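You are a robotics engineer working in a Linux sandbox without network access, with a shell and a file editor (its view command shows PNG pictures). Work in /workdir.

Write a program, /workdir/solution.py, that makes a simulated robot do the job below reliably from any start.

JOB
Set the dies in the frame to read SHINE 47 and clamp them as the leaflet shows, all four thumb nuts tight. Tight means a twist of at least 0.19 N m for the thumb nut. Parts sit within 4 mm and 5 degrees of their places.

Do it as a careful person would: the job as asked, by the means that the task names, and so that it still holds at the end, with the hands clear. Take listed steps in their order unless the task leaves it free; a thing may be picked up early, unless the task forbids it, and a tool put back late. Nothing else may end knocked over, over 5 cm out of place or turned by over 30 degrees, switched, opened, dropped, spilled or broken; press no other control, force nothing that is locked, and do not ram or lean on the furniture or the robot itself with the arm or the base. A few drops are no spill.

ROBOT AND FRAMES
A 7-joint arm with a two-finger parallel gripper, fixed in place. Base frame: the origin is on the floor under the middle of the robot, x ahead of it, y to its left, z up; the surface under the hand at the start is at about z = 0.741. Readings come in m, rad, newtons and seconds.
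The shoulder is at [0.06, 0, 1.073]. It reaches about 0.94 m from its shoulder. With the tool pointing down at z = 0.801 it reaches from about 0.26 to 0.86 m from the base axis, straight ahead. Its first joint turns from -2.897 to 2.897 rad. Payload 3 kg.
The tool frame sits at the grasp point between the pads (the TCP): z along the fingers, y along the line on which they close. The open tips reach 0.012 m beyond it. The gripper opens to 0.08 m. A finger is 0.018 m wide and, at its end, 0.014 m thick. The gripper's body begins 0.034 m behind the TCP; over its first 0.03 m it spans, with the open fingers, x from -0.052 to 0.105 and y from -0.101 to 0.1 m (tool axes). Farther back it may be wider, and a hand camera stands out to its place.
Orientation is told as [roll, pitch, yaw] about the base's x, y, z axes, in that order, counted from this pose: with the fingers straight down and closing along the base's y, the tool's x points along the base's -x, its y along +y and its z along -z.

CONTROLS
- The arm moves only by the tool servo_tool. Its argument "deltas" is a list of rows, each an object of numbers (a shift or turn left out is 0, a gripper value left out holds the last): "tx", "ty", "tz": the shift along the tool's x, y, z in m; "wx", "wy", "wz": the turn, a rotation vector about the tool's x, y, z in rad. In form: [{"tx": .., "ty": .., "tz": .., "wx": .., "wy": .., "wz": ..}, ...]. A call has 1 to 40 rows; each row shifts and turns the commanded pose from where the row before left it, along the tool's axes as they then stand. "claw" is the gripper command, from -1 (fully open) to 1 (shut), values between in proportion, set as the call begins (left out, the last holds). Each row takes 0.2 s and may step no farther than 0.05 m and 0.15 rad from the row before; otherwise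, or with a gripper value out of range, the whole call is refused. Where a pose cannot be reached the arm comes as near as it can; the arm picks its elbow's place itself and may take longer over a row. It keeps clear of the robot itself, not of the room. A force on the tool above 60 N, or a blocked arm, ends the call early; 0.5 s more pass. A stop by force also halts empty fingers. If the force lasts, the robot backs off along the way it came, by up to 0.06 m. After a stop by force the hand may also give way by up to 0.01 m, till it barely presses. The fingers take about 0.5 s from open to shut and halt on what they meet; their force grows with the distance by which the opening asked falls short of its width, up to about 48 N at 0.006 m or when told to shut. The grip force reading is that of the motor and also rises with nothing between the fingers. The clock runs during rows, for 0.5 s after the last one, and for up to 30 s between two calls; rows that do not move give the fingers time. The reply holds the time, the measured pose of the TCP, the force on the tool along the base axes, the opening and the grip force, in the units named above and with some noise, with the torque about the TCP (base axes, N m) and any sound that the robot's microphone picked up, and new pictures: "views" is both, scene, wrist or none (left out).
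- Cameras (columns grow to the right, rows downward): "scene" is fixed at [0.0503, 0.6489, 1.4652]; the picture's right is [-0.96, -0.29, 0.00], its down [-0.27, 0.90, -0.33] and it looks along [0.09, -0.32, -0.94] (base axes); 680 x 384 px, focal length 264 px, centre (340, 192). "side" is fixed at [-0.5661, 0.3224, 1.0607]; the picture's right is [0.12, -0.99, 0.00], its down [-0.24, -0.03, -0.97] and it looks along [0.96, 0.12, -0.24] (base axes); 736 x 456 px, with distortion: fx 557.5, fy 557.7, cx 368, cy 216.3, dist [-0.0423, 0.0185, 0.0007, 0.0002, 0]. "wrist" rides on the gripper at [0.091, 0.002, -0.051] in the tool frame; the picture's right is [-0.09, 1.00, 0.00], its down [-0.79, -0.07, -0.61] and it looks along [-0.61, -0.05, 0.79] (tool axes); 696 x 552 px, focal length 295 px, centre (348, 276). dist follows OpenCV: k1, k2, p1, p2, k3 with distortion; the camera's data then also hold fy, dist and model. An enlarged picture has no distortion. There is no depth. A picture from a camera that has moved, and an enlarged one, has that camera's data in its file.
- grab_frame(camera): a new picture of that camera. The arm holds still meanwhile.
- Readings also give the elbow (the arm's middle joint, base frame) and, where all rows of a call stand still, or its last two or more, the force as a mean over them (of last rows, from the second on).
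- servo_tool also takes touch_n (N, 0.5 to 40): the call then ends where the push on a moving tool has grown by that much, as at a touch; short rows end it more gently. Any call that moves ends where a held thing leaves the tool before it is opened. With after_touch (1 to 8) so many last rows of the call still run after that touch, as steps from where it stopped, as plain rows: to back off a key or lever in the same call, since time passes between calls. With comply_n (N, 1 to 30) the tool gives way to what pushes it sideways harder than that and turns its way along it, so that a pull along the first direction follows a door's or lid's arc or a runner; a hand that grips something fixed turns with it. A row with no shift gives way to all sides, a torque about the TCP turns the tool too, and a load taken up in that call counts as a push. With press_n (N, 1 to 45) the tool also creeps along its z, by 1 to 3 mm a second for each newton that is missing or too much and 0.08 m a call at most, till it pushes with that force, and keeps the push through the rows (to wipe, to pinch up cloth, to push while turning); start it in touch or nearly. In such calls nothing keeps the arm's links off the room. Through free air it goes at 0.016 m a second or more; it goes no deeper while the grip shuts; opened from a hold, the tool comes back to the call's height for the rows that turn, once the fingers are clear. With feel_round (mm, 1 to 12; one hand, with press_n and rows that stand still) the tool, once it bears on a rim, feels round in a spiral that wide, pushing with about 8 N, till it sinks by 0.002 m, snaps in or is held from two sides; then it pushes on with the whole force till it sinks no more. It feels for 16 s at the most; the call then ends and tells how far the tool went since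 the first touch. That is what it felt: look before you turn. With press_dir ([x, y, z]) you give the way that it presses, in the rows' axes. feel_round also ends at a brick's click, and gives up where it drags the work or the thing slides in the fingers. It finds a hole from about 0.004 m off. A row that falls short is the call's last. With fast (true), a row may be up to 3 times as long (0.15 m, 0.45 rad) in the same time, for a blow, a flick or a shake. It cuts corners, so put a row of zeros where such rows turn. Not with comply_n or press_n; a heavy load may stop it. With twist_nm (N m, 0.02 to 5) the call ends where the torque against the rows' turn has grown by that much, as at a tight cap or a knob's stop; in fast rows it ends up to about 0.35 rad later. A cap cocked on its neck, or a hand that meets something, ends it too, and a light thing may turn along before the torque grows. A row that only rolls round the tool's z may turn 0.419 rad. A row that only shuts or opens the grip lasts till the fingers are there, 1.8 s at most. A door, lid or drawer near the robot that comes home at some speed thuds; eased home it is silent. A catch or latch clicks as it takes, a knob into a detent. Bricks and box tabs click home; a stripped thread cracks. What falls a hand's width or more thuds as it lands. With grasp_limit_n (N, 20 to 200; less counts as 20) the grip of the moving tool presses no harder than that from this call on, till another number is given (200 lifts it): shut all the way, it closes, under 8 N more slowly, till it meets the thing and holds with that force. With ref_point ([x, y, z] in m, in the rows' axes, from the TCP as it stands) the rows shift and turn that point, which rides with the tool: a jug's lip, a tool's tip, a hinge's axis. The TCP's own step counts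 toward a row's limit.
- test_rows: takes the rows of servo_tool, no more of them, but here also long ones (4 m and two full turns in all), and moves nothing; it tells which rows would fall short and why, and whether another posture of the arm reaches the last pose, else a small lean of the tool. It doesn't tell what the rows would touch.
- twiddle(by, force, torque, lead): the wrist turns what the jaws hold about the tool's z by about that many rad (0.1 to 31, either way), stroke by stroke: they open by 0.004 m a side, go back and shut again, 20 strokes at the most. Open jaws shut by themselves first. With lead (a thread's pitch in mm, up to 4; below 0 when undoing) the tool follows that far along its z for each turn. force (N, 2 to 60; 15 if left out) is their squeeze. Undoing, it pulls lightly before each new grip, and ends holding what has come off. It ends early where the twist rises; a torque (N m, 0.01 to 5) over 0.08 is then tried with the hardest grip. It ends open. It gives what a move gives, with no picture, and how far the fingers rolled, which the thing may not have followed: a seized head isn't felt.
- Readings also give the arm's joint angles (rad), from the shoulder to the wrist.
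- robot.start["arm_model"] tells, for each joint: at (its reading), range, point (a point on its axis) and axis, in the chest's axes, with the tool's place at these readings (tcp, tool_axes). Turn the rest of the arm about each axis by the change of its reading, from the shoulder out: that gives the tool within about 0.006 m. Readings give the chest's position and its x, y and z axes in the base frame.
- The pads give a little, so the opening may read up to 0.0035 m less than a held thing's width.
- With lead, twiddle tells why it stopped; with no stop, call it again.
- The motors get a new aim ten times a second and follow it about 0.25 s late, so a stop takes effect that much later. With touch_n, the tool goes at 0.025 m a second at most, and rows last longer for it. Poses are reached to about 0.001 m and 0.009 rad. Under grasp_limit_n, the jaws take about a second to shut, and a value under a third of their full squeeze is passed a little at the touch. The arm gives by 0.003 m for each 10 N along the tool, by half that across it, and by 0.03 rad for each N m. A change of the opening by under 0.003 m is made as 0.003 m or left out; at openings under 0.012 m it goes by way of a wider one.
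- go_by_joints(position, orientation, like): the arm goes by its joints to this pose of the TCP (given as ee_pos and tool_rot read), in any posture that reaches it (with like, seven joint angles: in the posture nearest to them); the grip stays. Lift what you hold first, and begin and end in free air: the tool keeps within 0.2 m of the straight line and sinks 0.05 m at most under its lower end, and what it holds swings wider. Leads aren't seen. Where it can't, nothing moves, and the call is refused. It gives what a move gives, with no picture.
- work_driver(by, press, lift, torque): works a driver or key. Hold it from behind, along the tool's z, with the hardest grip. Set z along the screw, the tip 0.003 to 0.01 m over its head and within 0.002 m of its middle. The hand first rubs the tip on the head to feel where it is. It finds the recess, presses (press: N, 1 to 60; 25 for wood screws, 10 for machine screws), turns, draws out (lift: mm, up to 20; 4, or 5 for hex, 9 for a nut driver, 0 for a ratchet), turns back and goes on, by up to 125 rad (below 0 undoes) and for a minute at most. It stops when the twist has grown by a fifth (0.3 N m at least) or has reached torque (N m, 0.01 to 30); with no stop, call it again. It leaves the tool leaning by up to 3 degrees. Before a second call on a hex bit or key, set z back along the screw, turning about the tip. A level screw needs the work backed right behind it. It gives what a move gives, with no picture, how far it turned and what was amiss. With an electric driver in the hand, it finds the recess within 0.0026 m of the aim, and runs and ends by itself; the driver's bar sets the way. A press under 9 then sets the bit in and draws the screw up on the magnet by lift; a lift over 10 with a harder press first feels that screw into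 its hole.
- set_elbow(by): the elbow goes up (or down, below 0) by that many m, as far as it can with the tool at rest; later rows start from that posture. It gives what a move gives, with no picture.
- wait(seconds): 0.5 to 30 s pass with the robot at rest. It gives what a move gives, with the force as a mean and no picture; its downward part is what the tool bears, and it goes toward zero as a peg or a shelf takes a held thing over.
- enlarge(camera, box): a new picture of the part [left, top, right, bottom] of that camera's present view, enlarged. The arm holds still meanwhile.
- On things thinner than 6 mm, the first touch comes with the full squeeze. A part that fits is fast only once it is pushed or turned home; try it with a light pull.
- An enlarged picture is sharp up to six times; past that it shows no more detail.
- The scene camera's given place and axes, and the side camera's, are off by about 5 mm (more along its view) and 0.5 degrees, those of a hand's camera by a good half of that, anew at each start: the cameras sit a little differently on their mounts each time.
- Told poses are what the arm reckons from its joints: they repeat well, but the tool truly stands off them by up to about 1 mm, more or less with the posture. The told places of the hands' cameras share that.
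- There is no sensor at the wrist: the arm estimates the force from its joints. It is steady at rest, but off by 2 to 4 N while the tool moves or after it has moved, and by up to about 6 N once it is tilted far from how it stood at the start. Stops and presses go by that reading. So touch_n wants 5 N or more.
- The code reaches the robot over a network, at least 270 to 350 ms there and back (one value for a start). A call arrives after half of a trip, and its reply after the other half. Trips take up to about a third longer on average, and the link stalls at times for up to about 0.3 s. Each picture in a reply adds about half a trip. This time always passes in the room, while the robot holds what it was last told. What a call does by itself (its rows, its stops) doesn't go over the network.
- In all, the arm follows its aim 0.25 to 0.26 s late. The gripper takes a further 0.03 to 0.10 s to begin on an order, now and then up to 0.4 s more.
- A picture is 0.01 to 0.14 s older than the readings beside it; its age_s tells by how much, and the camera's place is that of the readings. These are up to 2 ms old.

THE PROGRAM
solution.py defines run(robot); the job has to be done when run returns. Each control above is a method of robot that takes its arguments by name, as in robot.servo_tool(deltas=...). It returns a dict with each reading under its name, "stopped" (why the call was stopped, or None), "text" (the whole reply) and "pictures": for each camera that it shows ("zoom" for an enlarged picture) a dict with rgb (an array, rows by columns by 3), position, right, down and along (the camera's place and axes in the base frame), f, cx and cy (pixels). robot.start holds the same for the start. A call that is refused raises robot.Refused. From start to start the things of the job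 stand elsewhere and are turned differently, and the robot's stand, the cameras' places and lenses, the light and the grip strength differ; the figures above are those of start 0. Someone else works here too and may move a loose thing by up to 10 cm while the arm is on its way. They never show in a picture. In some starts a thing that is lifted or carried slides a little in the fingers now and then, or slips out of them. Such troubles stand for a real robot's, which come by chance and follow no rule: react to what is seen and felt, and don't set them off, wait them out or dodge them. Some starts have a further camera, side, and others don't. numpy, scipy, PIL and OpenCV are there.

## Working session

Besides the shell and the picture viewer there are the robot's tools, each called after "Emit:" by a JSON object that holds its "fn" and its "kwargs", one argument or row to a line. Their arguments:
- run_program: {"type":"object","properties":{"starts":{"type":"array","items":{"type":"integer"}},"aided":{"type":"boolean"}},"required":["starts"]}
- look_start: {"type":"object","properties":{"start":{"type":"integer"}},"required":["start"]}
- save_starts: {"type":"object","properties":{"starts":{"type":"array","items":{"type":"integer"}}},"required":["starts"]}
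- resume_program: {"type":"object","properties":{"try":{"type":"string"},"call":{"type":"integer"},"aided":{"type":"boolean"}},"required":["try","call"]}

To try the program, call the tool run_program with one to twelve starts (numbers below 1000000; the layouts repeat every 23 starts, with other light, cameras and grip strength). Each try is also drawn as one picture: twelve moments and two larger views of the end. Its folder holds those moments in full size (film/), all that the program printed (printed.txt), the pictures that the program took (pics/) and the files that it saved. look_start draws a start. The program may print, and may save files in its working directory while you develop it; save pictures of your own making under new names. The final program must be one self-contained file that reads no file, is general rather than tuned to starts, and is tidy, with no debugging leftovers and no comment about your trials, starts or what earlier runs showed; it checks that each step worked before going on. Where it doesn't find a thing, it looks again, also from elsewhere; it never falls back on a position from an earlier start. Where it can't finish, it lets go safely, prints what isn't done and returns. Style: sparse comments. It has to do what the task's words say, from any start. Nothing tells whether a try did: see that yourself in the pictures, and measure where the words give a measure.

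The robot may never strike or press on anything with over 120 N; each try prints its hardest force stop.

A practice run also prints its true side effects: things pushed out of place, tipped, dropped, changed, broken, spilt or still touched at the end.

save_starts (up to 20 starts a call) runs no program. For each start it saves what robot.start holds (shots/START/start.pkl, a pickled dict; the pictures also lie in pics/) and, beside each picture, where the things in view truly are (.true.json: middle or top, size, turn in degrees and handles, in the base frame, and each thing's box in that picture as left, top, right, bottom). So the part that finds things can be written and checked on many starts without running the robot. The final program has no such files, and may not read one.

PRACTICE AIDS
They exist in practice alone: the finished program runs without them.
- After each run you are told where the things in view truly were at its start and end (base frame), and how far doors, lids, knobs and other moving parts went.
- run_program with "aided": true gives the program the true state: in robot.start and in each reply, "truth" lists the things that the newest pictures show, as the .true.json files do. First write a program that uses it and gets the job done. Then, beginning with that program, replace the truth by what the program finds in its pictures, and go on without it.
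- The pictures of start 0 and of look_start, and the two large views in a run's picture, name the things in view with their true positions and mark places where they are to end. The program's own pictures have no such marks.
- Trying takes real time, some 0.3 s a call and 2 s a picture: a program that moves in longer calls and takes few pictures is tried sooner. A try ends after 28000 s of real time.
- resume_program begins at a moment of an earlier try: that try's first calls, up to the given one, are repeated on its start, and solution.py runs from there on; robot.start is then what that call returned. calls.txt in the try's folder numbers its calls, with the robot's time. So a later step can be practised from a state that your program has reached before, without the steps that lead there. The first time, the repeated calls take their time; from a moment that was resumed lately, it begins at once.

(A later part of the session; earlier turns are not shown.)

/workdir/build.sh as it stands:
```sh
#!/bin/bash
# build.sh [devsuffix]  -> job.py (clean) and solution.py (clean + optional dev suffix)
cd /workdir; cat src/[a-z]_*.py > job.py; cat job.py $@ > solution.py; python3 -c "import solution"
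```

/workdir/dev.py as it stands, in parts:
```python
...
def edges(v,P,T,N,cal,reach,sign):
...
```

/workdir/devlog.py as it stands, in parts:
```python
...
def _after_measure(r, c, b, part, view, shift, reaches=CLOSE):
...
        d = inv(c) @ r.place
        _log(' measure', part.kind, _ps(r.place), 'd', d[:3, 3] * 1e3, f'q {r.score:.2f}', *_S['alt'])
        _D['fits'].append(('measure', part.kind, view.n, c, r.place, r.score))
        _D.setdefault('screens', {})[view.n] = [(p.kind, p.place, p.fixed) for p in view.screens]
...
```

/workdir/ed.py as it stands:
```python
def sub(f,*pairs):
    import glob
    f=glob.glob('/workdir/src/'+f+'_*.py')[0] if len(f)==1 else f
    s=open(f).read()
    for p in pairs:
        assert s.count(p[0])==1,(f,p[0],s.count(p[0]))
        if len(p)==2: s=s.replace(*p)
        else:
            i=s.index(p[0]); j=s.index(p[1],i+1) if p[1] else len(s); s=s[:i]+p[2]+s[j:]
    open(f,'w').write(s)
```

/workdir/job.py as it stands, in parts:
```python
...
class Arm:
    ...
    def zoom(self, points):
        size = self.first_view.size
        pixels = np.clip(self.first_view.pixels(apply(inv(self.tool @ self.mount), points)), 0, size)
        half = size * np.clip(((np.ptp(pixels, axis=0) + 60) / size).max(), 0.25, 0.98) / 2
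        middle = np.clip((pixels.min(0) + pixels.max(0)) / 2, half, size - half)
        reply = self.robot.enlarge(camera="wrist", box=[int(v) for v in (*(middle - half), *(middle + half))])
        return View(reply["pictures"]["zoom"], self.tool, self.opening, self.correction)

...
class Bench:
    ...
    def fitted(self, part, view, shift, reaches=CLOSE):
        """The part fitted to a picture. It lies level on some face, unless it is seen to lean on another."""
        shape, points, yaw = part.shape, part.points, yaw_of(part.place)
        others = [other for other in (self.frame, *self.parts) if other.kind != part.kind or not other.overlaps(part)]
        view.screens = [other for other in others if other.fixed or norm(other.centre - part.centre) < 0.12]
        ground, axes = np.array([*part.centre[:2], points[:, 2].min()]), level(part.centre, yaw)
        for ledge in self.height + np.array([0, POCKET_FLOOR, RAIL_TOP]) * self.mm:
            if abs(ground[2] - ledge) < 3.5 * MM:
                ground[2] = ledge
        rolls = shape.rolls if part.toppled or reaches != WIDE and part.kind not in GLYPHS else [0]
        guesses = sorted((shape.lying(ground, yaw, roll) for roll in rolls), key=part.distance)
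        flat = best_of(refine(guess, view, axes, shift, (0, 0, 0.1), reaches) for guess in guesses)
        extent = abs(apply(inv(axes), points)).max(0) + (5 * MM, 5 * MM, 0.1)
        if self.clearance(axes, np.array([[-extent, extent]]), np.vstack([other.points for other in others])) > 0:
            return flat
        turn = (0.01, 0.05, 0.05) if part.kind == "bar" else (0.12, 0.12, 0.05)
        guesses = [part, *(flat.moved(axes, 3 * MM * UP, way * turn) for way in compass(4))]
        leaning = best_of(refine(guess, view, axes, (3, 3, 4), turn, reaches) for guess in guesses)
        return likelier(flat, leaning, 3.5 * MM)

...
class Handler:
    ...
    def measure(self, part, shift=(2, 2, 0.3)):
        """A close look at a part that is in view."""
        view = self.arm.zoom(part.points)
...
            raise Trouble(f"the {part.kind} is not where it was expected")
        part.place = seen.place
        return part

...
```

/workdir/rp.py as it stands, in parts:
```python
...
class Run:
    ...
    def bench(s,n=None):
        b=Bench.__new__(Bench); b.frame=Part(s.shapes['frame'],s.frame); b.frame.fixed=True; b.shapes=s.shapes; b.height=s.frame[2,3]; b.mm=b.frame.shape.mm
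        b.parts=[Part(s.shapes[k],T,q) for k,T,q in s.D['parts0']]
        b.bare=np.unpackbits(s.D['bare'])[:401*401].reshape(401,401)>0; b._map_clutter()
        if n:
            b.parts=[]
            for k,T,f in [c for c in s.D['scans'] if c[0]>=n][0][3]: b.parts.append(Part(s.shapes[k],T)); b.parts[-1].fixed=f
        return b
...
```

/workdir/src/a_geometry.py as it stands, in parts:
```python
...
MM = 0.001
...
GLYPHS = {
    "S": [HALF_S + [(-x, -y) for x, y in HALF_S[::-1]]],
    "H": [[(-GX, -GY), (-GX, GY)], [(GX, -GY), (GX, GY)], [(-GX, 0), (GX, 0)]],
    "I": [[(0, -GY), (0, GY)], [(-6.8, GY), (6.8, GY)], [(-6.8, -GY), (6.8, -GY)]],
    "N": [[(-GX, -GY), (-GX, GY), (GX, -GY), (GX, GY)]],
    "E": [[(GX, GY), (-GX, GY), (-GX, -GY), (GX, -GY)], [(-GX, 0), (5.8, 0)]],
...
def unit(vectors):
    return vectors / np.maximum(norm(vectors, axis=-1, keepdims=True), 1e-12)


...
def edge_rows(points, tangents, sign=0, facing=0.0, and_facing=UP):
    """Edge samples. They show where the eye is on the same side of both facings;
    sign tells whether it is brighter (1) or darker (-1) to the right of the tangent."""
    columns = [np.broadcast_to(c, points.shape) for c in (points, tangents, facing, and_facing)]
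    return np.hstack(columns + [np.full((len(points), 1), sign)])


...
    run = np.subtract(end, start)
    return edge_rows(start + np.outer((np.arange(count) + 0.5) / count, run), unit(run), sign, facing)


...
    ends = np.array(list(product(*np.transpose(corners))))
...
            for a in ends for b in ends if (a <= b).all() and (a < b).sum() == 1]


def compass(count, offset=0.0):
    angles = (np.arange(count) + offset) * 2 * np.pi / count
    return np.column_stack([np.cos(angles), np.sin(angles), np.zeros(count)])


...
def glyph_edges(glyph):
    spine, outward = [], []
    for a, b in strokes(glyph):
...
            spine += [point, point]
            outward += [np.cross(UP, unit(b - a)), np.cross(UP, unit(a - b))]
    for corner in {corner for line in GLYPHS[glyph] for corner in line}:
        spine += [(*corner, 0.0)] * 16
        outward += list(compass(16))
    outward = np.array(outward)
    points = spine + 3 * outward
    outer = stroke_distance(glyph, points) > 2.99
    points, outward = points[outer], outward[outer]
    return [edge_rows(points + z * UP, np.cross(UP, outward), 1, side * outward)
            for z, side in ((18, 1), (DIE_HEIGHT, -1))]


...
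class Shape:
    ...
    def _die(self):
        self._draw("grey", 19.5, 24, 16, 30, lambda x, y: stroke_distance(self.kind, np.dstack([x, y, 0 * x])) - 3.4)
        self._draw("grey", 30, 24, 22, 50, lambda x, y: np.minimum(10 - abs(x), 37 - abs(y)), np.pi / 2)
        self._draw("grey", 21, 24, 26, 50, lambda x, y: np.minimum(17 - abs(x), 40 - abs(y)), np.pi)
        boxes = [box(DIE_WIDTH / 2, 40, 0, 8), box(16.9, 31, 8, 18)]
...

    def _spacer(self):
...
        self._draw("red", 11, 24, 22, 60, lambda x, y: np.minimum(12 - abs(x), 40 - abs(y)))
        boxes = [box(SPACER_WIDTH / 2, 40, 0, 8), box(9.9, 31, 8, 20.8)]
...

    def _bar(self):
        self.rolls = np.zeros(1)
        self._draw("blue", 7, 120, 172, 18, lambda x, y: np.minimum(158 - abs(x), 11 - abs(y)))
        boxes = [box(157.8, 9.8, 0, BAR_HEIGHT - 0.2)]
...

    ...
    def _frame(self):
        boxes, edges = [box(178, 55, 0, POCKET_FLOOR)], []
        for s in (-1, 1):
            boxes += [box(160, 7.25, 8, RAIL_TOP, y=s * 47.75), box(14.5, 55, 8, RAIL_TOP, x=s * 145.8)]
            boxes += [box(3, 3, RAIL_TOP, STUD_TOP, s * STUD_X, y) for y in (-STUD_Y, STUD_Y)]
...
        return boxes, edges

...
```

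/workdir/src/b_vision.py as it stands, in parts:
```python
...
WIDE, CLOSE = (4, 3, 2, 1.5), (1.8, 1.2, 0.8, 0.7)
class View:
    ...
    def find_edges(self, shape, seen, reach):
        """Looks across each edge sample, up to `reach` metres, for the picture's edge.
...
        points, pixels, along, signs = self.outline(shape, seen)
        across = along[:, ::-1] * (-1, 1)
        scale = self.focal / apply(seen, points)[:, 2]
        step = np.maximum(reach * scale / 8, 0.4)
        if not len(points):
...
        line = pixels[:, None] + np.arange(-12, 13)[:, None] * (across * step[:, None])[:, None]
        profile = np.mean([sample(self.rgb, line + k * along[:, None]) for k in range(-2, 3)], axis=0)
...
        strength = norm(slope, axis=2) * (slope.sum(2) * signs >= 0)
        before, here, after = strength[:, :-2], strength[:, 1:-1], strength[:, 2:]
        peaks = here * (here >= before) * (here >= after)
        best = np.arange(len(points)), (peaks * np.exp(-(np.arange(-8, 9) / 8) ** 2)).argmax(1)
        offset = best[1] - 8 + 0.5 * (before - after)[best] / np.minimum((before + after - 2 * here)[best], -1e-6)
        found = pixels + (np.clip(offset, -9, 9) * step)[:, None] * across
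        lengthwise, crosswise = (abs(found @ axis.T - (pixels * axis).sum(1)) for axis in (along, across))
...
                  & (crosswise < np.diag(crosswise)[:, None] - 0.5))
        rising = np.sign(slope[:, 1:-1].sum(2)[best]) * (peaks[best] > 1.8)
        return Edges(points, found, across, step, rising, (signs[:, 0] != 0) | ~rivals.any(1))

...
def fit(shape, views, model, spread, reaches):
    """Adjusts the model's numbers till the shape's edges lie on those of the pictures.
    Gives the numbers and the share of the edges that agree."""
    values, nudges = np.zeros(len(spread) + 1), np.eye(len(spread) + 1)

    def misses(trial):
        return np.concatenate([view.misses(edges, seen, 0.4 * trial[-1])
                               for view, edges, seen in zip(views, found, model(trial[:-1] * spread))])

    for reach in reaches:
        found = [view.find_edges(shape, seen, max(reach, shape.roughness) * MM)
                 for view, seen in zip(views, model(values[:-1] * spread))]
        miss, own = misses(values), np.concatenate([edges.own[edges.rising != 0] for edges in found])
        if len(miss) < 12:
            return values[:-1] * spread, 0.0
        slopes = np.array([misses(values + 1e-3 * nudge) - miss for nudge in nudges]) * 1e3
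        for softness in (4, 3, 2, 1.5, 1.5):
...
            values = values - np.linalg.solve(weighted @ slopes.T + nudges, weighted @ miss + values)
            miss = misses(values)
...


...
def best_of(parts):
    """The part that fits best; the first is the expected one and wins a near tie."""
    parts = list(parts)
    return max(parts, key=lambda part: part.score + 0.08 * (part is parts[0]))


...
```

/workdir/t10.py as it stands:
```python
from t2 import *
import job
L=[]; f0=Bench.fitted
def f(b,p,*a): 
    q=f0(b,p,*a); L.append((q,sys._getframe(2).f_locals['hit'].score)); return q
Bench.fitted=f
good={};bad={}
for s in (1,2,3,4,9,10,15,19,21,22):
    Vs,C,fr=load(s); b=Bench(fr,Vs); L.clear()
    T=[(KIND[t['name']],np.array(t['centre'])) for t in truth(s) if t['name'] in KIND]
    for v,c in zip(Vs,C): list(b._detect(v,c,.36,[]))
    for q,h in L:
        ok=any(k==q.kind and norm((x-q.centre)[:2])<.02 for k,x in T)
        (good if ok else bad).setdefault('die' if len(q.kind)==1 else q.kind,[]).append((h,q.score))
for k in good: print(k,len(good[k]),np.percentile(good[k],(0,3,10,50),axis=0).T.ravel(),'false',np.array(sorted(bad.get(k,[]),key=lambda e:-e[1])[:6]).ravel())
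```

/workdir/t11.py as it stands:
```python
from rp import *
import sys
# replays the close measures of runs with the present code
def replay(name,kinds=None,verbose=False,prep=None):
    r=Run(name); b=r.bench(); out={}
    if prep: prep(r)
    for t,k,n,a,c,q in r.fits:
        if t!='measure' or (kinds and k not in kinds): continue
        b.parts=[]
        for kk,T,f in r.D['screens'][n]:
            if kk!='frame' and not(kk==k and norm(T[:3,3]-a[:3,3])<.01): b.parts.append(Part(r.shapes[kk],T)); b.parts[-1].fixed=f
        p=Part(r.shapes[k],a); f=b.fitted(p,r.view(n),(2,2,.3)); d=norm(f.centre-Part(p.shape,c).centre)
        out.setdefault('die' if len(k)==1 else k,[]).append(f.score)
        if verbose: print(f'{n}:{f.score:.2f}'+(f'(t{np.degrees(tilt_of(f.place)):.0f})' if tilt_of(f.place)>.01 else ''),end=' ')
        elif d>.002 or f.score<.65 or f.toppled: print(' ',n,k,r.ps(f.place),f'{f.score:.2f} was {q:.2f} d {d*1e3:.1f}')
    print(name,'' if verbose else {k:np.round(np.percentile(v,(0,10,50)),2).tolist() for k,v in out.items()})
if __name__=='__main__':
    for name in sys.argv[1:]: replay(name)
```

View /workdir/v/a.png

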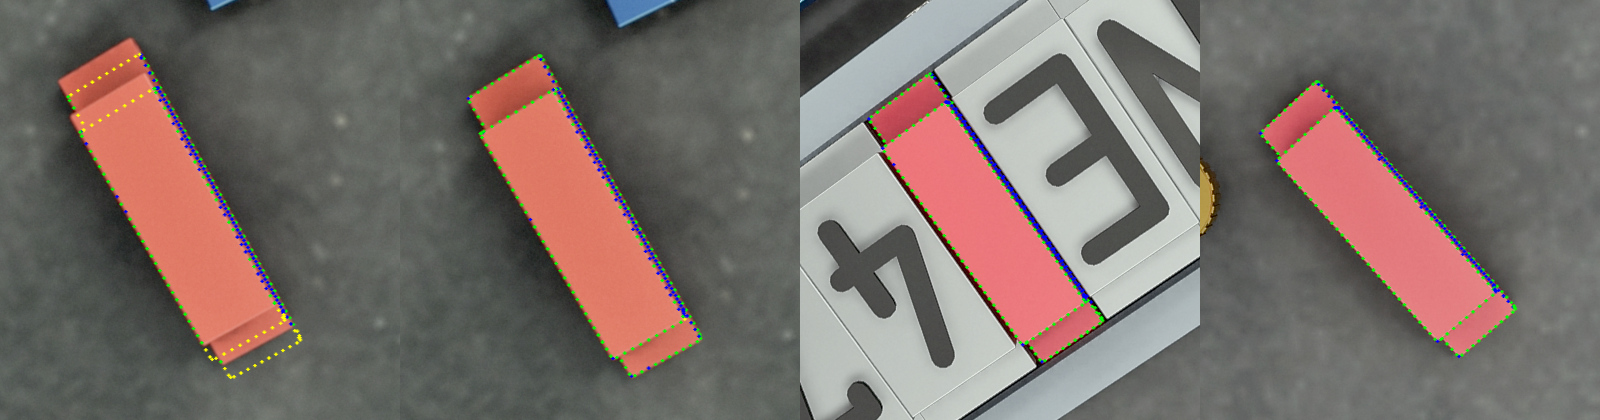

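```bash
cd /workdir && python3 - <<'EOF'
from ed import sub
sub('a',("def line_edge(","def compass",'''def line_edge(start, end, count, sign=0, facing=0.0):
    run = np.subtract(end, start)
    return edge_rows(start + np.outer((np.arange(count) + 0.5) / count, run), unit(run), sign, facing)


def box_edges(corners, count):
    ends = np.array(list(product(*np.transpose(corners))))
    return [line_edge(a, b, count if a[2] == b[2] else 4)
            for a in ends for b in ends if (a <= b).all() and (a < b).sum() == 1]


'''),("line_edge(a, b, 1.5)","line_edge(a, b, int(norm(b - a) / 1.5))"),
("40, 0.6, 8), 3) + box_edges(boxes[1], 3)","40, 0.6, 8), 18) + box_edges(boxes[1], 18)"),
("40, 0.6, 8), 2) + box_edges(boxes[1], 2)","40, 0.6, 8), 20) + box_edges(boxes[1], 20)"),
("BAR_HEIGHT), 64, 1)","BAR_HEIGHT), 48, 1)"),("box_edges(boxes[0], 5)","box_edges(boxes[0], 40)"),
("RAIL_TOP), 5.6, -1)","RAIL_TOP), 50, -1)"),("40, 8), 4, -1,","40, 8), 20, -1,"),("15), 3.6, -1,","15), 20, -1,"),
("np.array([[1.2], [-0.6], [-0.6]])","np.array([[2, 0.15], [-1, 0.15], [-1, 0.15]])"))
sub('b',("(lengthwise < 2.1 * MM * scale)","(lengthwise < 4.5 * MM * scale)"),
("""    return values[:-1] * spread, (abs(miss) < 2.5).sum() / sum(len(edges.points) for edges in found)
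""","""    samples = sum(len(edges.points) for edges in found) - (~own).sum()
    return values[:-1] * spread, (own & (abs(miss) < 2.5)).sum() / max(samples, 1)
"""),("return Edges(points, pixels, across, step, step, step)","return Edges(points, pixels, across, step, step, step > 0)"),
('''"""Looks across each edge sample, up to `reach` metres, for the picture's edge."""''',
'''"""Looks across each edge sample, up to `reach` metres, for the picture's edge.
        The edge is the sample's own unless a parallel sample lies nearer to it."""'''))
sub('d',("part.toppled or reaches is CLOSE and part.kind","part.toppled or reaches != WIDE and part.kind"))
sub('g',("""        seen = self.bench.fitted(part, self.arm.zoom(part.points), shift)
        if seen.score < 0.58:
""","""        view = self.arm.zoom(part.points)
        seen = self.bench.fitted(part, view, shift)
        if seen.score < 0.8:
            seen = best_of([seen, self.bench.fitted(part, view, shift, WIDE + CLOSE)])
        if seen.score < 0.6:
"""))
sub('/workdir/devlog.py',("    if reaches is CLOSE:","    if reaches != WIDE:"))
EOF
./build.sh devlog.py; cat > /tmp/p.py <<'EOF'
import sys; sys.path.insert(0,'/workdir')
from t11 import *
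for k in ('spacer','nut','bar'):
    for n in ('017_start1','017_start3','017_start9'): replay(n,[k],True)
for n in ('017_start1','017_start3','017_start9'): replay(n,list(GLYPHS))
EOF
(timeout 250 python3 -u t10.py > /tmp/o5 2>&1 & timeout 400 python3 /tmp/p.py; wait); cat /tmp/o5
```

```text
215:0.93 217:0.94 228:1.00 230:0.97 233:0.80 235:0.99 256:0.87 258:0.96 269:0.99 017_start1 
180:0.47(t180) 187:0.90 189:0.98 205:0.99 207:0.82 219:0.92 017_start3 
200:0.82 202:0.98 215:0.97 217:0.96 220:0.95 017_start9 
326:1.00 328:0.93 344:0.98 347:1.00 349:0.93 365:0.92 368:1.00 370:0.94 386:0.98 389:1.00 391:0.96 408:0.98 017_start1 
256:1.00 258:0.78 274:0.82 277:1.00 279:0.88 295:0.96 298:1.00 300:0.73 317:0.98 320:1.00 322:0.93 338:0.88 017_start3 
335:1.00 337:0.89 348:0.97 350:0.79(t180) 366:0.95(t180) 369:1.00 371:0.92 387:0.92 390:1.00 392:0.91 409:0.96 412:1.00 414:0.97 424:1.00 426:0.94 442:0.94 017_start9 
272:1.00 274:0.10 281:0.98 283:0.99 295:0.83 298:0.99 300:1.00 309:0.99 311:0.98 323:0.89 017_start1 
222:0.87 224:0.80 236:0.88 239:0.83 241:0.80 253:0.93 017_start3 
223:0.95 225:1.00 238:0.82 241:0.91 250:0.32 252:0.26 261:0.28 270:0.34 280:0.41(t7) 282:0.30 290:0.88 292:0.80 302:0.94 304:1.00 316:0.91 318:1.00 330:0.87 017_start9 
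017_start1 {'die': [0.75, 0.83, 0.92]}
  207 H [-78.3   0.5   7.5] yaw -180.0 tilt 0.0 0.68 was 0.87 d 4.9
  207 I [-44.7   0.5   7.7] yaw -179.9 tilt 0.0 0.77 was 0.89 d 4.0
017_start3 {'die': [0.68, 0.78, 0.87]}
017_start9 {'die': [0.73, 0.78, 0.88]}
Traceback (most recent call last):
  File "/workdir/t10.py", line 11, in <module>
    for v,c in zip(Vs,C): list(b._detect(v,c,.36,[]))
                               ~~~~~~~~~^^^^^^^^^^^^
TypeError: Bench._detect() missing 1 required positional argument: 'known'
```

```bash
cd /workdir && ls && cat build.sh && wc -l src/* && cat src/a_geometry.py src/b_vision.py
```

```text
base.py
build.sh
dev.py
devlog.py
dieposes.pkl
ed.py
fd.py
frame0.npy
frame1.npy
frame10.npy
frame19.npy
geo1.py
geo2.py
geo3.py
geo4.py
geo5.py
job.py
lg.sh
mont.py
pics
rp.py
runs
shots
show.py
solution.py
src
start0
t1.py
t10.py
t11.py
t2.py
t3.py
t4.py
t5.py
t6.py
t7.py
t8.py
t9.py
truth.py
v
x1.py
#!/bin/bash
# build.sh [devsuffix]  -> job.py (clean) and solution.py (clean + optional dev suffix)
cd /workdir; cat src/[a-z]_*.py > job.py; cat job.py $@ > solution.py; python3 -c "import solution"
  290 src/a_geometry.py
  209 src/b_vision.py
  136 src/c_arm.py
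  164 src/d_bench.py
  142 src/e_grasp.py
   57 src/f_survey.py
  366 src/g_job.py
 1364 total
"""Sets the dies to read SHINE 47 and clamps them with two bars and four thumb nuts."""
from collections import namedtuple
from functools import cache
from itertools import product

import cv2
import numpy as np
from numpy.linalg import inv, norm
from scipy import ndimage
from scipy.spatial.transform import Rotation

MM = 0.001
UP = np.array([0.0, 0.0, 1.0])
FINGERS_DOWN = np.diag([-1.0, 1.0, -1.0, 1.0])
SHOULDER = np.array([0.06, 0.0, 1.073])
ROUGH_TABLE_HEIGHT = 0.741
FINGER_TIP = 12 * MM
FULL_OPENING = 80 * MM
TIGHT, TIGHT_WITH_MARGIN = 0.21, 0.28

# The kit's proportions in mm; its true scale is measured on the frame.
POCKET_END, POCKET_FLOOR, RAIL_TOP = 130.5, 8.0, 16.5
STUD_X, STUD_Y, STUD_TOP = 145.0, 43.0, 37.8
DIE_WIDTH, DIE_HEIGHT, SPACER_WIDTH = 34.0, 21.0, 20.0
BAR_HEIGHT, NUT_WIDTH, NUT_HEIGHT, PITCH = 10.0, 26.0, 17.0, 1.2
GX, GY = 9.8, 21.6
HALF_S = [(GX, 15.4), (5, GY), (-5, GY), (-GX, 15.4), (-GX, 7.8), (-4.8, 2.2)]
GLYPHS = {
    "S": [HALF_S + [(-x, -y) for x, y in HALF_S[::-1]]],
    "H": [[(-GX, -GY), (-GX, GY)], [(GX, -GY), (GX, GY)], [(-GX, 0), (GX, 0)]],
    "I": [[(0, -GY), (0, GY)], [(-6.8, GY), (6.8, GY)], [(-6.8, -GY), (6.8, -GY)]],
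    "N": [[(-GX, -GY), (-GX, GY), (GX, -GY), (GX, GY)]],
    "E": [[(GX, GY), (-GX, GY), (-GX, -GY), (GX, -GY)], [(-GX, 0), (5.8, 0)]],
    "F": [[(GX, GY), (-GX, GY), (-GX, -GY)], [(-GX, 0), (5.8, 0)]],
    "4": [[(0.7, GY), (-GX, -9.7), (GX, -9.7)], [(4.9, 2.2), (4.9, -GY)]],
    "7": [[(-GX, 16.2), (-GX, GY), (GX, GY), (-3, -GY)]],
    "1": [[(-7.4, 11.5), (3, GY), (3, -GY)]],
}


class Trouble(Exception):
    """A step did not work."""


# ---------------------------------------------------------------- geometry

def pose(at=(0, 0, 0), turn=(0, 0, 0)):
    out = np.eye(4)
    out[:3, :3] = cv2.Rodrigues(np.array(turn, float))[0]
    out[:3, 3] = at
    return out


def level(at, yaw):
    return pose(at, (0, 0, yaw))


def raised(place, height):
    return pose(UP * height) @ place


def apply(place, points):
    return np.asarray(points) @ place[:3, :3].T + place[:3, 3]


def turn_of(place):
    return Rotation.from_matrix(place[:3, :3]).as_rotvec()


def yaw_of(place):
    return np.arctan2(-place[0, 1], place[1, 1])


def tilt_of(place):
    return np.arccos(np.clip(place[2, 2], -1, 1))


def wrap(angle, period=2 * np.pi):
    return (angle + period / 2) % period - period / 2


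def unit(vectors):
    return vectors / np.maximum(norm(vectors, axis=-1, keepdims=True), 1e-12)


def bearing(point):
    return np.arctan2(point[1] - SHOULDER[1], point[0] - SHOULDER[0])


def box(half_x, half_y, low, high, x=0.0, y=0.0):
    return [(x - half_x, y - half_y, low), (x + half_x, y + half_y, high)]


def skin(boxes, step):
    """Points spread over the faces of boxes."""
    points = []
    for low, high in boxes:
        axes = [np.linspace(a, b, int((b - a) / step) + 2) for a, b in zip(low, high)]
        grid = np.stack(np.meshgrid(*axes), -1).reshape(-1, 3)
        points.append(grid[((grid == low) | (grid == high)).any(1)])
    return np.vstack(points)


def gap(points, boxes):
    """Distance from each point to the nearest box, negative inside one."""
    out = np.maximum(boxes[:, None, 0] - points, points - boxes[:, None, 1])
    return (norm(np.maximum(out, 0), axis=-1) + np.minimum(out.max(-1), 0)).min(0)


def hidden(eye, points, boxes):
    along = (boxes[:, :, None] - eye) / (points - eye + 1e-12)
    enter, leave = along.min(1).max(-1), along.max(1).min(-1)
    return ((enter < leave) & (enter < 1) & (leave > 0)).any(0)


@cache
def hand_boxes(opening):
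    """Fingers, body, wrist and (last) camera, in the tool frame."""
    boxes = [box(9.5, thick / 2, -100, end, y=side * (opening / MM + thick) / 2)
             for side in (-1, 1) for thick, end in ((14, 12), (19, 0), (27, -8), (38, -18))]
    boxes += [box(21, 101, -110, -34), box(16, 35, -150, -43, x=-36),
              box(55, 55, -260, -95), box(45, 16, -130, -46, x=65)]
    return np.array(boxes) * MM


@cache
def hand_points(opening):
    return skin(hand_boxes(opening), 0.03)


# ---------------------------------------------------------------- the kit's shapes

def edge_rows(points, tangents, sign=0, facing=0.0, and_facing=UP):
    """Edge samples. They show where the eye is on the same side of both facings;
    sign tells whether it is brighter (1) or darker (-1) to the right of the tangent."""
    columns = [np.broadcast_to(c, points.shape) for c in (points, tangents, facing, and_facing)]
    return np.hstack(columns + [np.full((len(points), 1), sign)])


def line_edge(start, end, count, sign=0, facing=0.0):
    run = np.subtract(end, start)
    return edge_rows(start + np.outer((np.arange(count) + 0.5) / count, run), unit(run), sign, facing)


def box_edges(corners, count):
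    ends = np.array(list(product(*np.transpose(corners))))
    return [line_edge(a, b, count if a[2] == b[2] else 4)
            for a in ends for b in ends if (a <= b).all() and (a < b).sum() == 1]


def compass(count, offset=0.0):
    angles = (np.arange(count) + offset) * 2 * np.pi / count
    return np.column_stack([np.cos(angles), np.sin(angles), np.zeros(count)])


def ring_edge(radius, centre, count, sign=0):
    return edge_rows(centre + radius * compass(count), np.cross(UP, compass(count)), sign)


def flank_edges(radius, heights):
    return [edge_rows(radius * compass(48) + z * UP, UP, 0, compass(48, 0.5), -compass(48, -0.5))
            for z in heights]


def strokes(glyph):
    return [(np.array([*a, 0.0]), np.array([*b, 0.0]))
            for line in GLYPHS[glyph] for a, b in zip(line, line[1:])]


def stroke_distance(glyph, points):
    return np.min([norm(points - a - np.clip((points - a) @ (b - a) / norm(b - a) ** 2, 0, 1)[..., None]
                        * (b - a), axis=-1) for a, b in strokes(glyph)], axis=0)


def glyph_edges(glyph):
    spine, outward = [], []
    for a, b in strokes(glyph):
        for point in line_edge(a, b, int(norm(b - a) / 1.5))[:, :3]:
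            spine += [point, point]
            outward += [np.cross(UP, unit(b - a)), np.cross(UP, unit(a - b))]
    for corner in {corner for line in GLYPHS[glyph] for corner in line}:
        spine += [(*corner, 0.0)] * 16
        outward += list(compass(16))
    outward = np.array(outward)
    points = spine + 3 * outward
    outer = stroke_distance(glyph, points) > 2.99
    points, outward = points[outer], outward[outer]
    return [edge_rows(points + z * UP, np.cross(UP, outward), 1, side * outward)
            for z, side in ((18, 1), (DIE_HEIGHT, -1))]


Pattern = namedtuple("Pattern", "shape roll cue height turns image")


class Shape:
    """A kind of part: solid boxes, edges to match, the rolls about its y at which it can lie,
    and patterns of how it looks from above, the upright one first."""

    CELL = 2.0

    def __init__(self, kind, scale):
        self.kind, self.mm = kind, scale * MM
        self.period = 2 * np.pi if kind in "EF471" else np.pi
        self.rolls, self.tint, self.roughness, self.patterns = np.radians([0, -90, 90, 180]), np.eye(3), 0, []
        boxes, edges = getattr(self, "_die" if kind in GLYPHS else "_" + kind)()
        self.boxes = np.array(boxes) * self.mm
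        self.edges = np.vstack(edges)
        self.edges[:, :3] *= self.mm
        self.points = np.vstack([skin(self.boxes, 4 * MM), self.edges[::4, :3]])
        self.middle = UP * self.points[:, 2].max() / 2

    def _draw(self, cue, height, turns, half_x, half_y, inside, roll=0.0):
        x, y = np.meshgrid(np.arange(-half_x, half_x + 1, self.CELL), np.arange(-half_y, half_y + 1, self.CELL))
        self.patterns.append(Pattern(self, roll, cue, height * self.mm, turns, np.float32(np.tanh(inside(x, y) / 1.5))))

    def _die(self):
        self._draw("grey", 19.5, 24, 16, 30, lambda x, y: stroke_distance(self.kind, np.dstack([x, y, 0 * x])) - 3.4)
        self._draw("grey", 30, 24, 22, 50, lambda x, y: np.minimum(10 - abs(x), 37 - abs(y)), np.pi / 2)
        self._draw("grey", 21, 24, 26, 50, lambda x, y: np.minimum(17 - abs(x), 40 - abs(y)), np.pi)
        boxes = [box(DIE_WIDTH / 2, 40, 0, 8), box(16.9, 31, 8, 18)]
        return boxes, box_edges(box(DIE_WIDTH / 2, 40, 0.6, 8), 18) + box_edges(boxes[1], 18) + glyph_edges(self.kind)

    def _spacer(self):
        self.tint = np.array([[2, 0.15], [-1, 0.15], [-1, 0.15]])
        self._draw("red", 11, 24, 22, 60, lambda x, y: np.minimum(12 - abs(x), 40 - abs(y)))
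        boxes = [box(SPACER_WIDTH / 2, 40, 0, 8), box(9.9, 31, 8, 20.8)]
        return boxes, box_edges(box(SPACER_WIDTH / 2, 40, 0.6, 8), 20) + box_edges(boxes[1], 20)

    def _bar(self):
        self.rolls = np.zeros(1)
        self._draw("blue", 7, 120, 172, 18, lambda x, y: np.minimum(158 - abs(x), 11 - abs(y)))
        boxes = [box(157.8, 9.8, 0, BAR_HEIGHT - 0.2)]
        holes = [ring_edge(4, (x, 0, BAR_HEIGHT), 48, 1) for x in (-STUD_X, STUD_X)]
        return boxes, box_edges(boxes[0], 40) + holes

    def _nut(self):
        self.rolls, self.roughness = np.radians([0, -49, 49, -90, 90, 180]), 2.5
        self._draw("brass", NUT_HEIGHT, 1, 18, 18, lambda x, y: 5 - abs(np.hypot(x, y) - 8.3))
        self._draw("yellow", 13, 1, 22, 22, lambda x, y: 12 - np.hypot(x, y), np.pi / 2)
        boxes = [box(x, y, 7, NUT_HEIGHT) for x, y in ((12.5, 3.3), (11.2, 6.4), (9.1, 9.1), (6.4, 11.2), (3.3, 12.5))]
        rings = [ring_edge(12.9, z * UP, 48) for z in (7, NUT_HEIGHT)]
        rings += [ring_edge(7, 0 * UP, 32), ring_edge(3.3, NUT_HEIGHT * UP, 24, 1), ring_edge(3.3, 0 * UP, 24, -1)]
        return boxes + [box(5, 5, 0, 7)], rings + flank_edges(13.1, range(8, 17, 2)) + flank_edges(7, (2, 4, 6))

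    def _frame(self):
        boxes, edges = [box(178, 55, 0, POCKET_FLOOR)], []
        for s in (-1, 1):
            boxes += [box(160, 7.25, 8, RAIL_TOP, y=s * 47.75), box(14.5, 55, 8, RAIL_TOP, x=s * 145.8)]
            boxes += [box(3, 3, RAIL_TOP, STUD_TOP, s * STUD_X, y) for y in (-STUD_Y, STUD_Y)]
            edges += [line_edge((s * 140, s * 55, RAIL_TOP), (-s * 140, s * 55, RAIL_TOP), 50, -1),
                      line_edge((s * 178, -s * 40, 8), (s * 178, s * 40, 8), 20, -1, (s, 0, 1.5)),
                      line_edge((s * 130.8, s * 36, 15), (s * 130.8, -s * 36, 15), 20, -1, (-s, 0, 0.3))]
        return boxes, edges

    def lying(self, ground, yaw, roll=0.0):
        """A part that lies level with its middle over a point of the ground."""
        rolled = pose(turn=(0, roll, 0)) @ pose(-self.middle)
        return Part(self, level(ground - UP * apply(rolled, self.points)[:, 2].min(), yaw) @ rolled)


class Part:
    def __init__(self, shape, place, score=1.0):
        self.shape, self.kind, self.place, self.score = shape, shape.kind, place, score
        self.fixed = False

    @property
    def centre(self):
        return apply(self.place, self.shape.middle)

    @property
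    def points(self):
        return apply(self.place, self.shape.points)

    @property
    def toppled(self):
        return tilt_of(self.place) > 0.6

    def moved(self, axes, shift, turn=(0, 0, 0), score=1.0):
        """The part shifted, and turned about its middle, in the axes of a pose."""
        shift, turn = axes[:3, :3] @ shift, axes[:3, :3] @ turn
        return Part(self.shape, pose(self.centre + shift, turn) @ pose(-self.centre) @ self.place, score)

    def distance(self, other):
        return norm(self.points - other.points, axis=1).max()

    def overlaps(self, other):
        return min(gap(apply(inv(a.place), [b.centre]), a.shape.boxes)[0]
                   for a, b in ((self, other), (other, self))) < 3 * MM


# ---------------------------------------------------------------- vision

Edges = namedtuple("Edges", "points pixels across step rising own")

# How far edges are sought (mm), round by round.
WIDE, CLOSE = (4, 3, 2, 1.5), (1.8, 1.2, 0.8, 0.7)


class View:
    """A picture of the wrist camera, with the hand as it then stood."""

    def __init__(self, picture, tool, opening, correction):
        self.rgb = picture["rgb"].astype(np.float32)
        self.size = np.array(self.rgb.shape[1::-1])
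        self.focal = picture["f"]
        self.lens = np.array([[self.focal, 0, picture["cx"] - 0.5], [0, self.focal, picture["cy"] - 0.5], [0, 0, 1]])
        axes = np.column_stack([picture["right"], picture["down"], picture["along"]])
        self.camera = pose(picture["position"], turn_of(axes)) @ correction
        self.tool = tool
        self.hand = hand_boxes(opening)[:-1]
        self.screens = []

    def pixels(self, points):
        """Projects points given in the camera's frame."""
        return (points @ self.lens[:2].T) / np.maximum(points[..., 2:], 1e-3)

    def shows(self, points):
        pixels, mount = self.pixels(points), inv(self.tool) @ self.camera
        inside = (points[:, 2] > 0.02) & (pixels > 6).all(1) & (pixels < self.size - 7).all(1)
        return inside & ~hidden(mount[:3, 3], apply(mount, points), self.hand)

    def shows_all(self, part):
        return self.shows(apply(inv(self.camera), part.points[::5])).mean() > 0.97

    def from_above(self, image, plane, cell, count):
        """The image as it falls on a square grid about the plane's origin, and that grid's pose."""
        grid = plane @ np.diag([cell, cell, 1, 1]) @ pose((-(count // 2), -(count // 2), 0))
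        mapping = self.lens @ (inv(self.camera) @ grid)[:3, [0, 1, 3]]
        blur = max(0.3 * cell * self.focal / norm(plane[:3, 3] - self.camera[:3, 3]), 0.3)
        return cv2.warpPerspective(cv2.GaussianBlur(image, (0, 0), blur), mapping, (count, count),
                                   flags=cv2.WARP_INVERSE_MAP | cv2.INTER_LINEAR), grid

    def cue(self, name):
        logs = np.log(self.rgb + 12)
        tints = (logs - logs[..., 1:2])[::4, ::4].reshape(-1, 3)
        cast = np.median(tints[np.argsort(norm(tints, axis=1))[:len(tints) // 2]], axis=0)
        red, green, blue = cv2.split(logs - cast)
        if name == "red":
            return np.clip(red - green - np.maximum(green - blue, 0) / 2, 0.15, 0.5) - 0.15
        if name == "blue":
            return np.clip(blue - red, 0.3, 0.65) - 0.3
        if name == "yellow":
            return np.clip(np.minimum(red, green + 0.2) - blue, 0.3, 0.8) - 0.3
        return red if name == "brass" else green

    def outline(self, shape, seen):
        """The shape's edge samples that show when it stands at `seen` in the camera's frame."""
        points, tangents, facing, and_facing, signs = np.hsplit(shape.edges, [3, 6, 9, 12])
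        eye = inv(seen)[:3, 3]
        keep = ((eye - points) * facing).sum(1) * ((eye - points) * and_facing).sum(1) >= 0
        keep &= ~hidden(eye, points, shape.boxes + [[0.15 * MM], [-0.15 * MM]]) & self.shows(apply(seen, points))
        for part in self.screens:
            local = inv(part.place) @ self.camera @ seen
            keep &= ~hidden(apply(local, eye), apply(local, points), part.shape.boxes + [[0.4 * MM], [-0.4 * MM]])
        points = points[keep]
        pixels = self.pixels(apply(seen, points))
        along = unit(self.pixels(apply(seen, points + 1e-4 * tangents[keep])) - pixels)
        return points, pixels, along, signs[keep]

    def find_edges(self, shape, seen, reach):
        """Looks across each edge sample, up to `reach` metres, for the picture's edge.
        The edge is the sample's own unless a parallel sample lies nearer to it."""
        points, pixels, along, signs = self.outline(shape, seen)
        across = along[:, ::-1] * (-1, 1)
        scale = self.focal / apply(seen, points)[:, 2]
        step = np.maximum(reach * scale / 8, 0.4)
        if not len(points):
            return Edges(points, pixels, across, step, step, step > 0)
        line = pixels[:, None] + np.arange(-12, 13)[:, None] * (across * step[:, None])[:, None]
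        profile = np.mean([sample(self.rgb, line + k * along[:, None]) for k in range(-2, 3)], axis=0)
        slope = ndimage.gaussian_filter1d(profile @ shape.tint, 1.4, axis=1, order=1)[:, 3:-3]
        strength = norm(slope, axis=2) * (slope.sum(2) * signs >= 0)
        before, here, after = strength[:, :-2], strength[:, 1:-1], strength[:, 2:]
        peaks = here * (here >= before) * (here >= after)
        best = np.arange(len(points)), (peaks * np.exp(-(np.arange(-8, 9) / 8) ** 2)).argmax(1)
        offset = best[1] - 8 + 0.5 * (before - after)[best] / np.minimum((before + after - 2 * here)[best], -1e-6)
        found = pixels + (np.clip(offset, -9, 9) * step)[:, None] * across
        lengthwise, crosswise = (abs(found @ axis.T - (pixels * axis).sum(1)) for axis in (along, across))
        rivals = ((abs(along @ along.T) > 0.95) & (lengthwise < 4.5 * MM * scale)
                  & (crosswise < np.diag(crosswise)[:, None] - 0.5))
        rising = np.sign(slope[:, 1:-1].sum(2)[best]) * (peaks[best] > 1.8)
        return Edges(points, found, across, step, rising, (signs[:, 0] != 0) | ~rivals.any(1))

    def misses(self, edges, seen, bloom):
        """How far the samples lie off their edges, in steps; bright areas swell by `bloom` pixels."""
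        offsets = ((self.pixels(apply(seen, edges.points)) - edges.pixels) * edges.across).sum(1)
        return ((offsets - bloom * edges.rising) / edges.step)[edges.rising != 0]


def sample(image, pixels):
    return cv2.remap(image, pixels.astype(np.float32), None, cv2.INTER_CUBIC, borderMode=cv2.BORDER_REPLICATE)


def fit(shape, views, model, spread, reaches):
    """Adjusts the model's numbers till the shape's edges lie on those of the pictures.
    Gives the numbers and the share of the edges that agree."""
    values, nudges = np.zeros(len(spread) + 1), np.eye(len(spread) + 1)

    def misses(trial):
        return np.concatenate([view.misses(edges, seen, 0.4 * trial[-1])
                               for view, edges, seen in zip(views, found, model(trial[:-1] * spread))])

    for reach in reaches:
        found = [view.find_edges(shape, seen, max(reach, shape.roughness) * MM)
                 for view, seen in zip(views, model(values[:-1] * spread))]
        miss, own = misses(values), np.concatenate([edges.own[edges.rising != 0] for edges in found])
        if len(miss) < 12:
            return values[:-1] * spread, 0.0
        slopes = np.array([misses(values + 1e-3 * nudge) - miss for nudge in nudges]) * 1e3
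        for softness in (4, 3, 2, 1.5, 1.5):
            weighted = 0.3 * own * slopes / (1 + (miss / softness) ** 2)
            values = values - np.linalg.solve(weighted @ slopes.T + nudges, weighted @ miss + values)
            miss = misses(values)
    samples = sum(len(edges.points) for edges in found) - (~own).sum()
    return values[:-1] * spread, (own & (abs(miss) < 2.5)).sum() / max(samples, 1)


def refine(part, view, axes, shift, turn=(0, 0, 0), reaches=CLOSE):
    """The part moved onto its edges; shift (mm) and turn (rad) tell how freely, along the given axes."""
    def model(values):
        return [inv(view.camera) @ part.moved(axes, values[:3], values[3:]).place]

    values, score = fit(part.shape, [view], model, [*np.multiply(shift, MM), *turn], reaches)
    return part.moved(axes, values[:3], values[3:], score)


def best_of(parts):
    """The part that fits best; the first is the expected one and wins a near tie."""
    parts = list(parts)
    return max(parts, key=lambda part: part.score + 0.08 * (part is parts[0]))


def likelier(usual, unusual, apart):
    """The usual pose of a part, unless one well apart from it fits far better."""
    return unusual if unusual.distance(usual) > apart and 0.78 * unusual.score > usual.score else usual


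def match_patterns(view, patterns, centre, radius, least):
    """Parts whose pattern shows about a point of the plane that they lie on."""
    first, hits = patterns[0], []
    image, cell = view.cue(first.cue), Shape.CELL * first.shape.mm
    count = 2 * int(radius / cell) + 1
    grain = np.random.default_rng(0).normal(0, 0.03, (count, count)).astype(np.float32)
    for yaw in np.arange(first.turns) * np.pi / first.turns:
        top, grid = view.from_above(image, level(centre + first.height * UP, yaw), cell, count)
        for pattern in patterns:
            for flip in range(round(pattern.shape.period / np.pi)):
                scores = cv2.matchTemplate(top + grain, np.rot90(pattern.image, 2 * flip), cv2.TM_CCOEFF_NORMED)
                peaks = (scores > least) & (scores == cv2.dilate(scores, np.ones((9, 9))))
                for spot in np.argwhere(peaks):
                    row, column = spot + np.array(pattern.image.shape) // 2
                    ground = apply(grid, (column, row, -first.height))
                    hits.append(pattern.shape.lying(ground, yaw + flip * np.pi, pattern.roll))
                    hits[-1].score = scores[tuple(spot)]
    return hits


def distinct(parts):
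    kept = []
    for part in sorted(parts, key=lambda p: -p.score):
        if not any(other.overlaps(part) for other in kept):
            kept.append(part)
    return kept


def disc(size):
    return cv2.getStructuringElement(cv2.MORPH_ELLIPSE, (size, size))


def frame_candidates(view, centre):
    """Bright oblongs of the frame's proportions, as (pose, scale), the likeliest first."""
    cell, found = 3 * MM, []
    top, grid = view.from_above(view.rgb[..., 1], pose(centre + RAIL_TOP * MM * UP), cell, 361)
    top = cv2.morphologyEx(cv2.morphologyEx(top, cv2.MORPH_CLOSE, disc(7)), cv2.MORPH_OPEN, disc(29))
    for threshold in np.geomspace(30, 220, 22):
        for contour in cv2.findContours(np.uint8(top > threshold), cv2.RETR_LIST, cv2.CHAIN_APPROX_SIMPLE)[0]:
            middle, sides, angle = cv2.minAreaRect(contour)
            length, width = max(sides) * cell, min(sides) * cell
            if 0.28 < length < 0.45 and 0.09 < width < 0.16:
                at = apply(grid, (*middle, -RAIL_TOP * MM))
                across = bearing(at) - np.pi / 2
                yaw = across + wrap(np.radians(angle + 90 * (sides[0] < sides[1])) - across, np.pi)
                score = cv2.contourArea(contour) / np.prod(sides) - abs(np.log(length / width / 3.15))
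                found.append((score, level(at, yaw), length / 0.358))
    return [entry[1:] for entry in sorted(found, key=lambda entry: -entry[0])[:6]]


def fit_frame(views, place, scale, reaches, calibrate=False):
    """The frame and, from varied views, the error in the camera's told mounting."""
    def model(values):
        frame = place @ level(values[:3], values[3]) @ np.diag([1 + values[4]] * 3 + [1])
        return [inv(view.camera @ pose(values[5:8], values[8:])) @ frame for view in views]

    mounting = np.array([0.003] * 3 + [0.005] * 3) * (1 if calibrate else 1e-3)
    values, score = fit(Shape("frame", scale), views, model, [0.02, 0.02, 0.008, 0.1, 0.06, *mounting], reaches)
    frame = Part(Shape("frame", scale * (1 + values[4])), place @ level(values[:3], values[3]), score)
    return frame, pose(values[5:8], values[8:])
```

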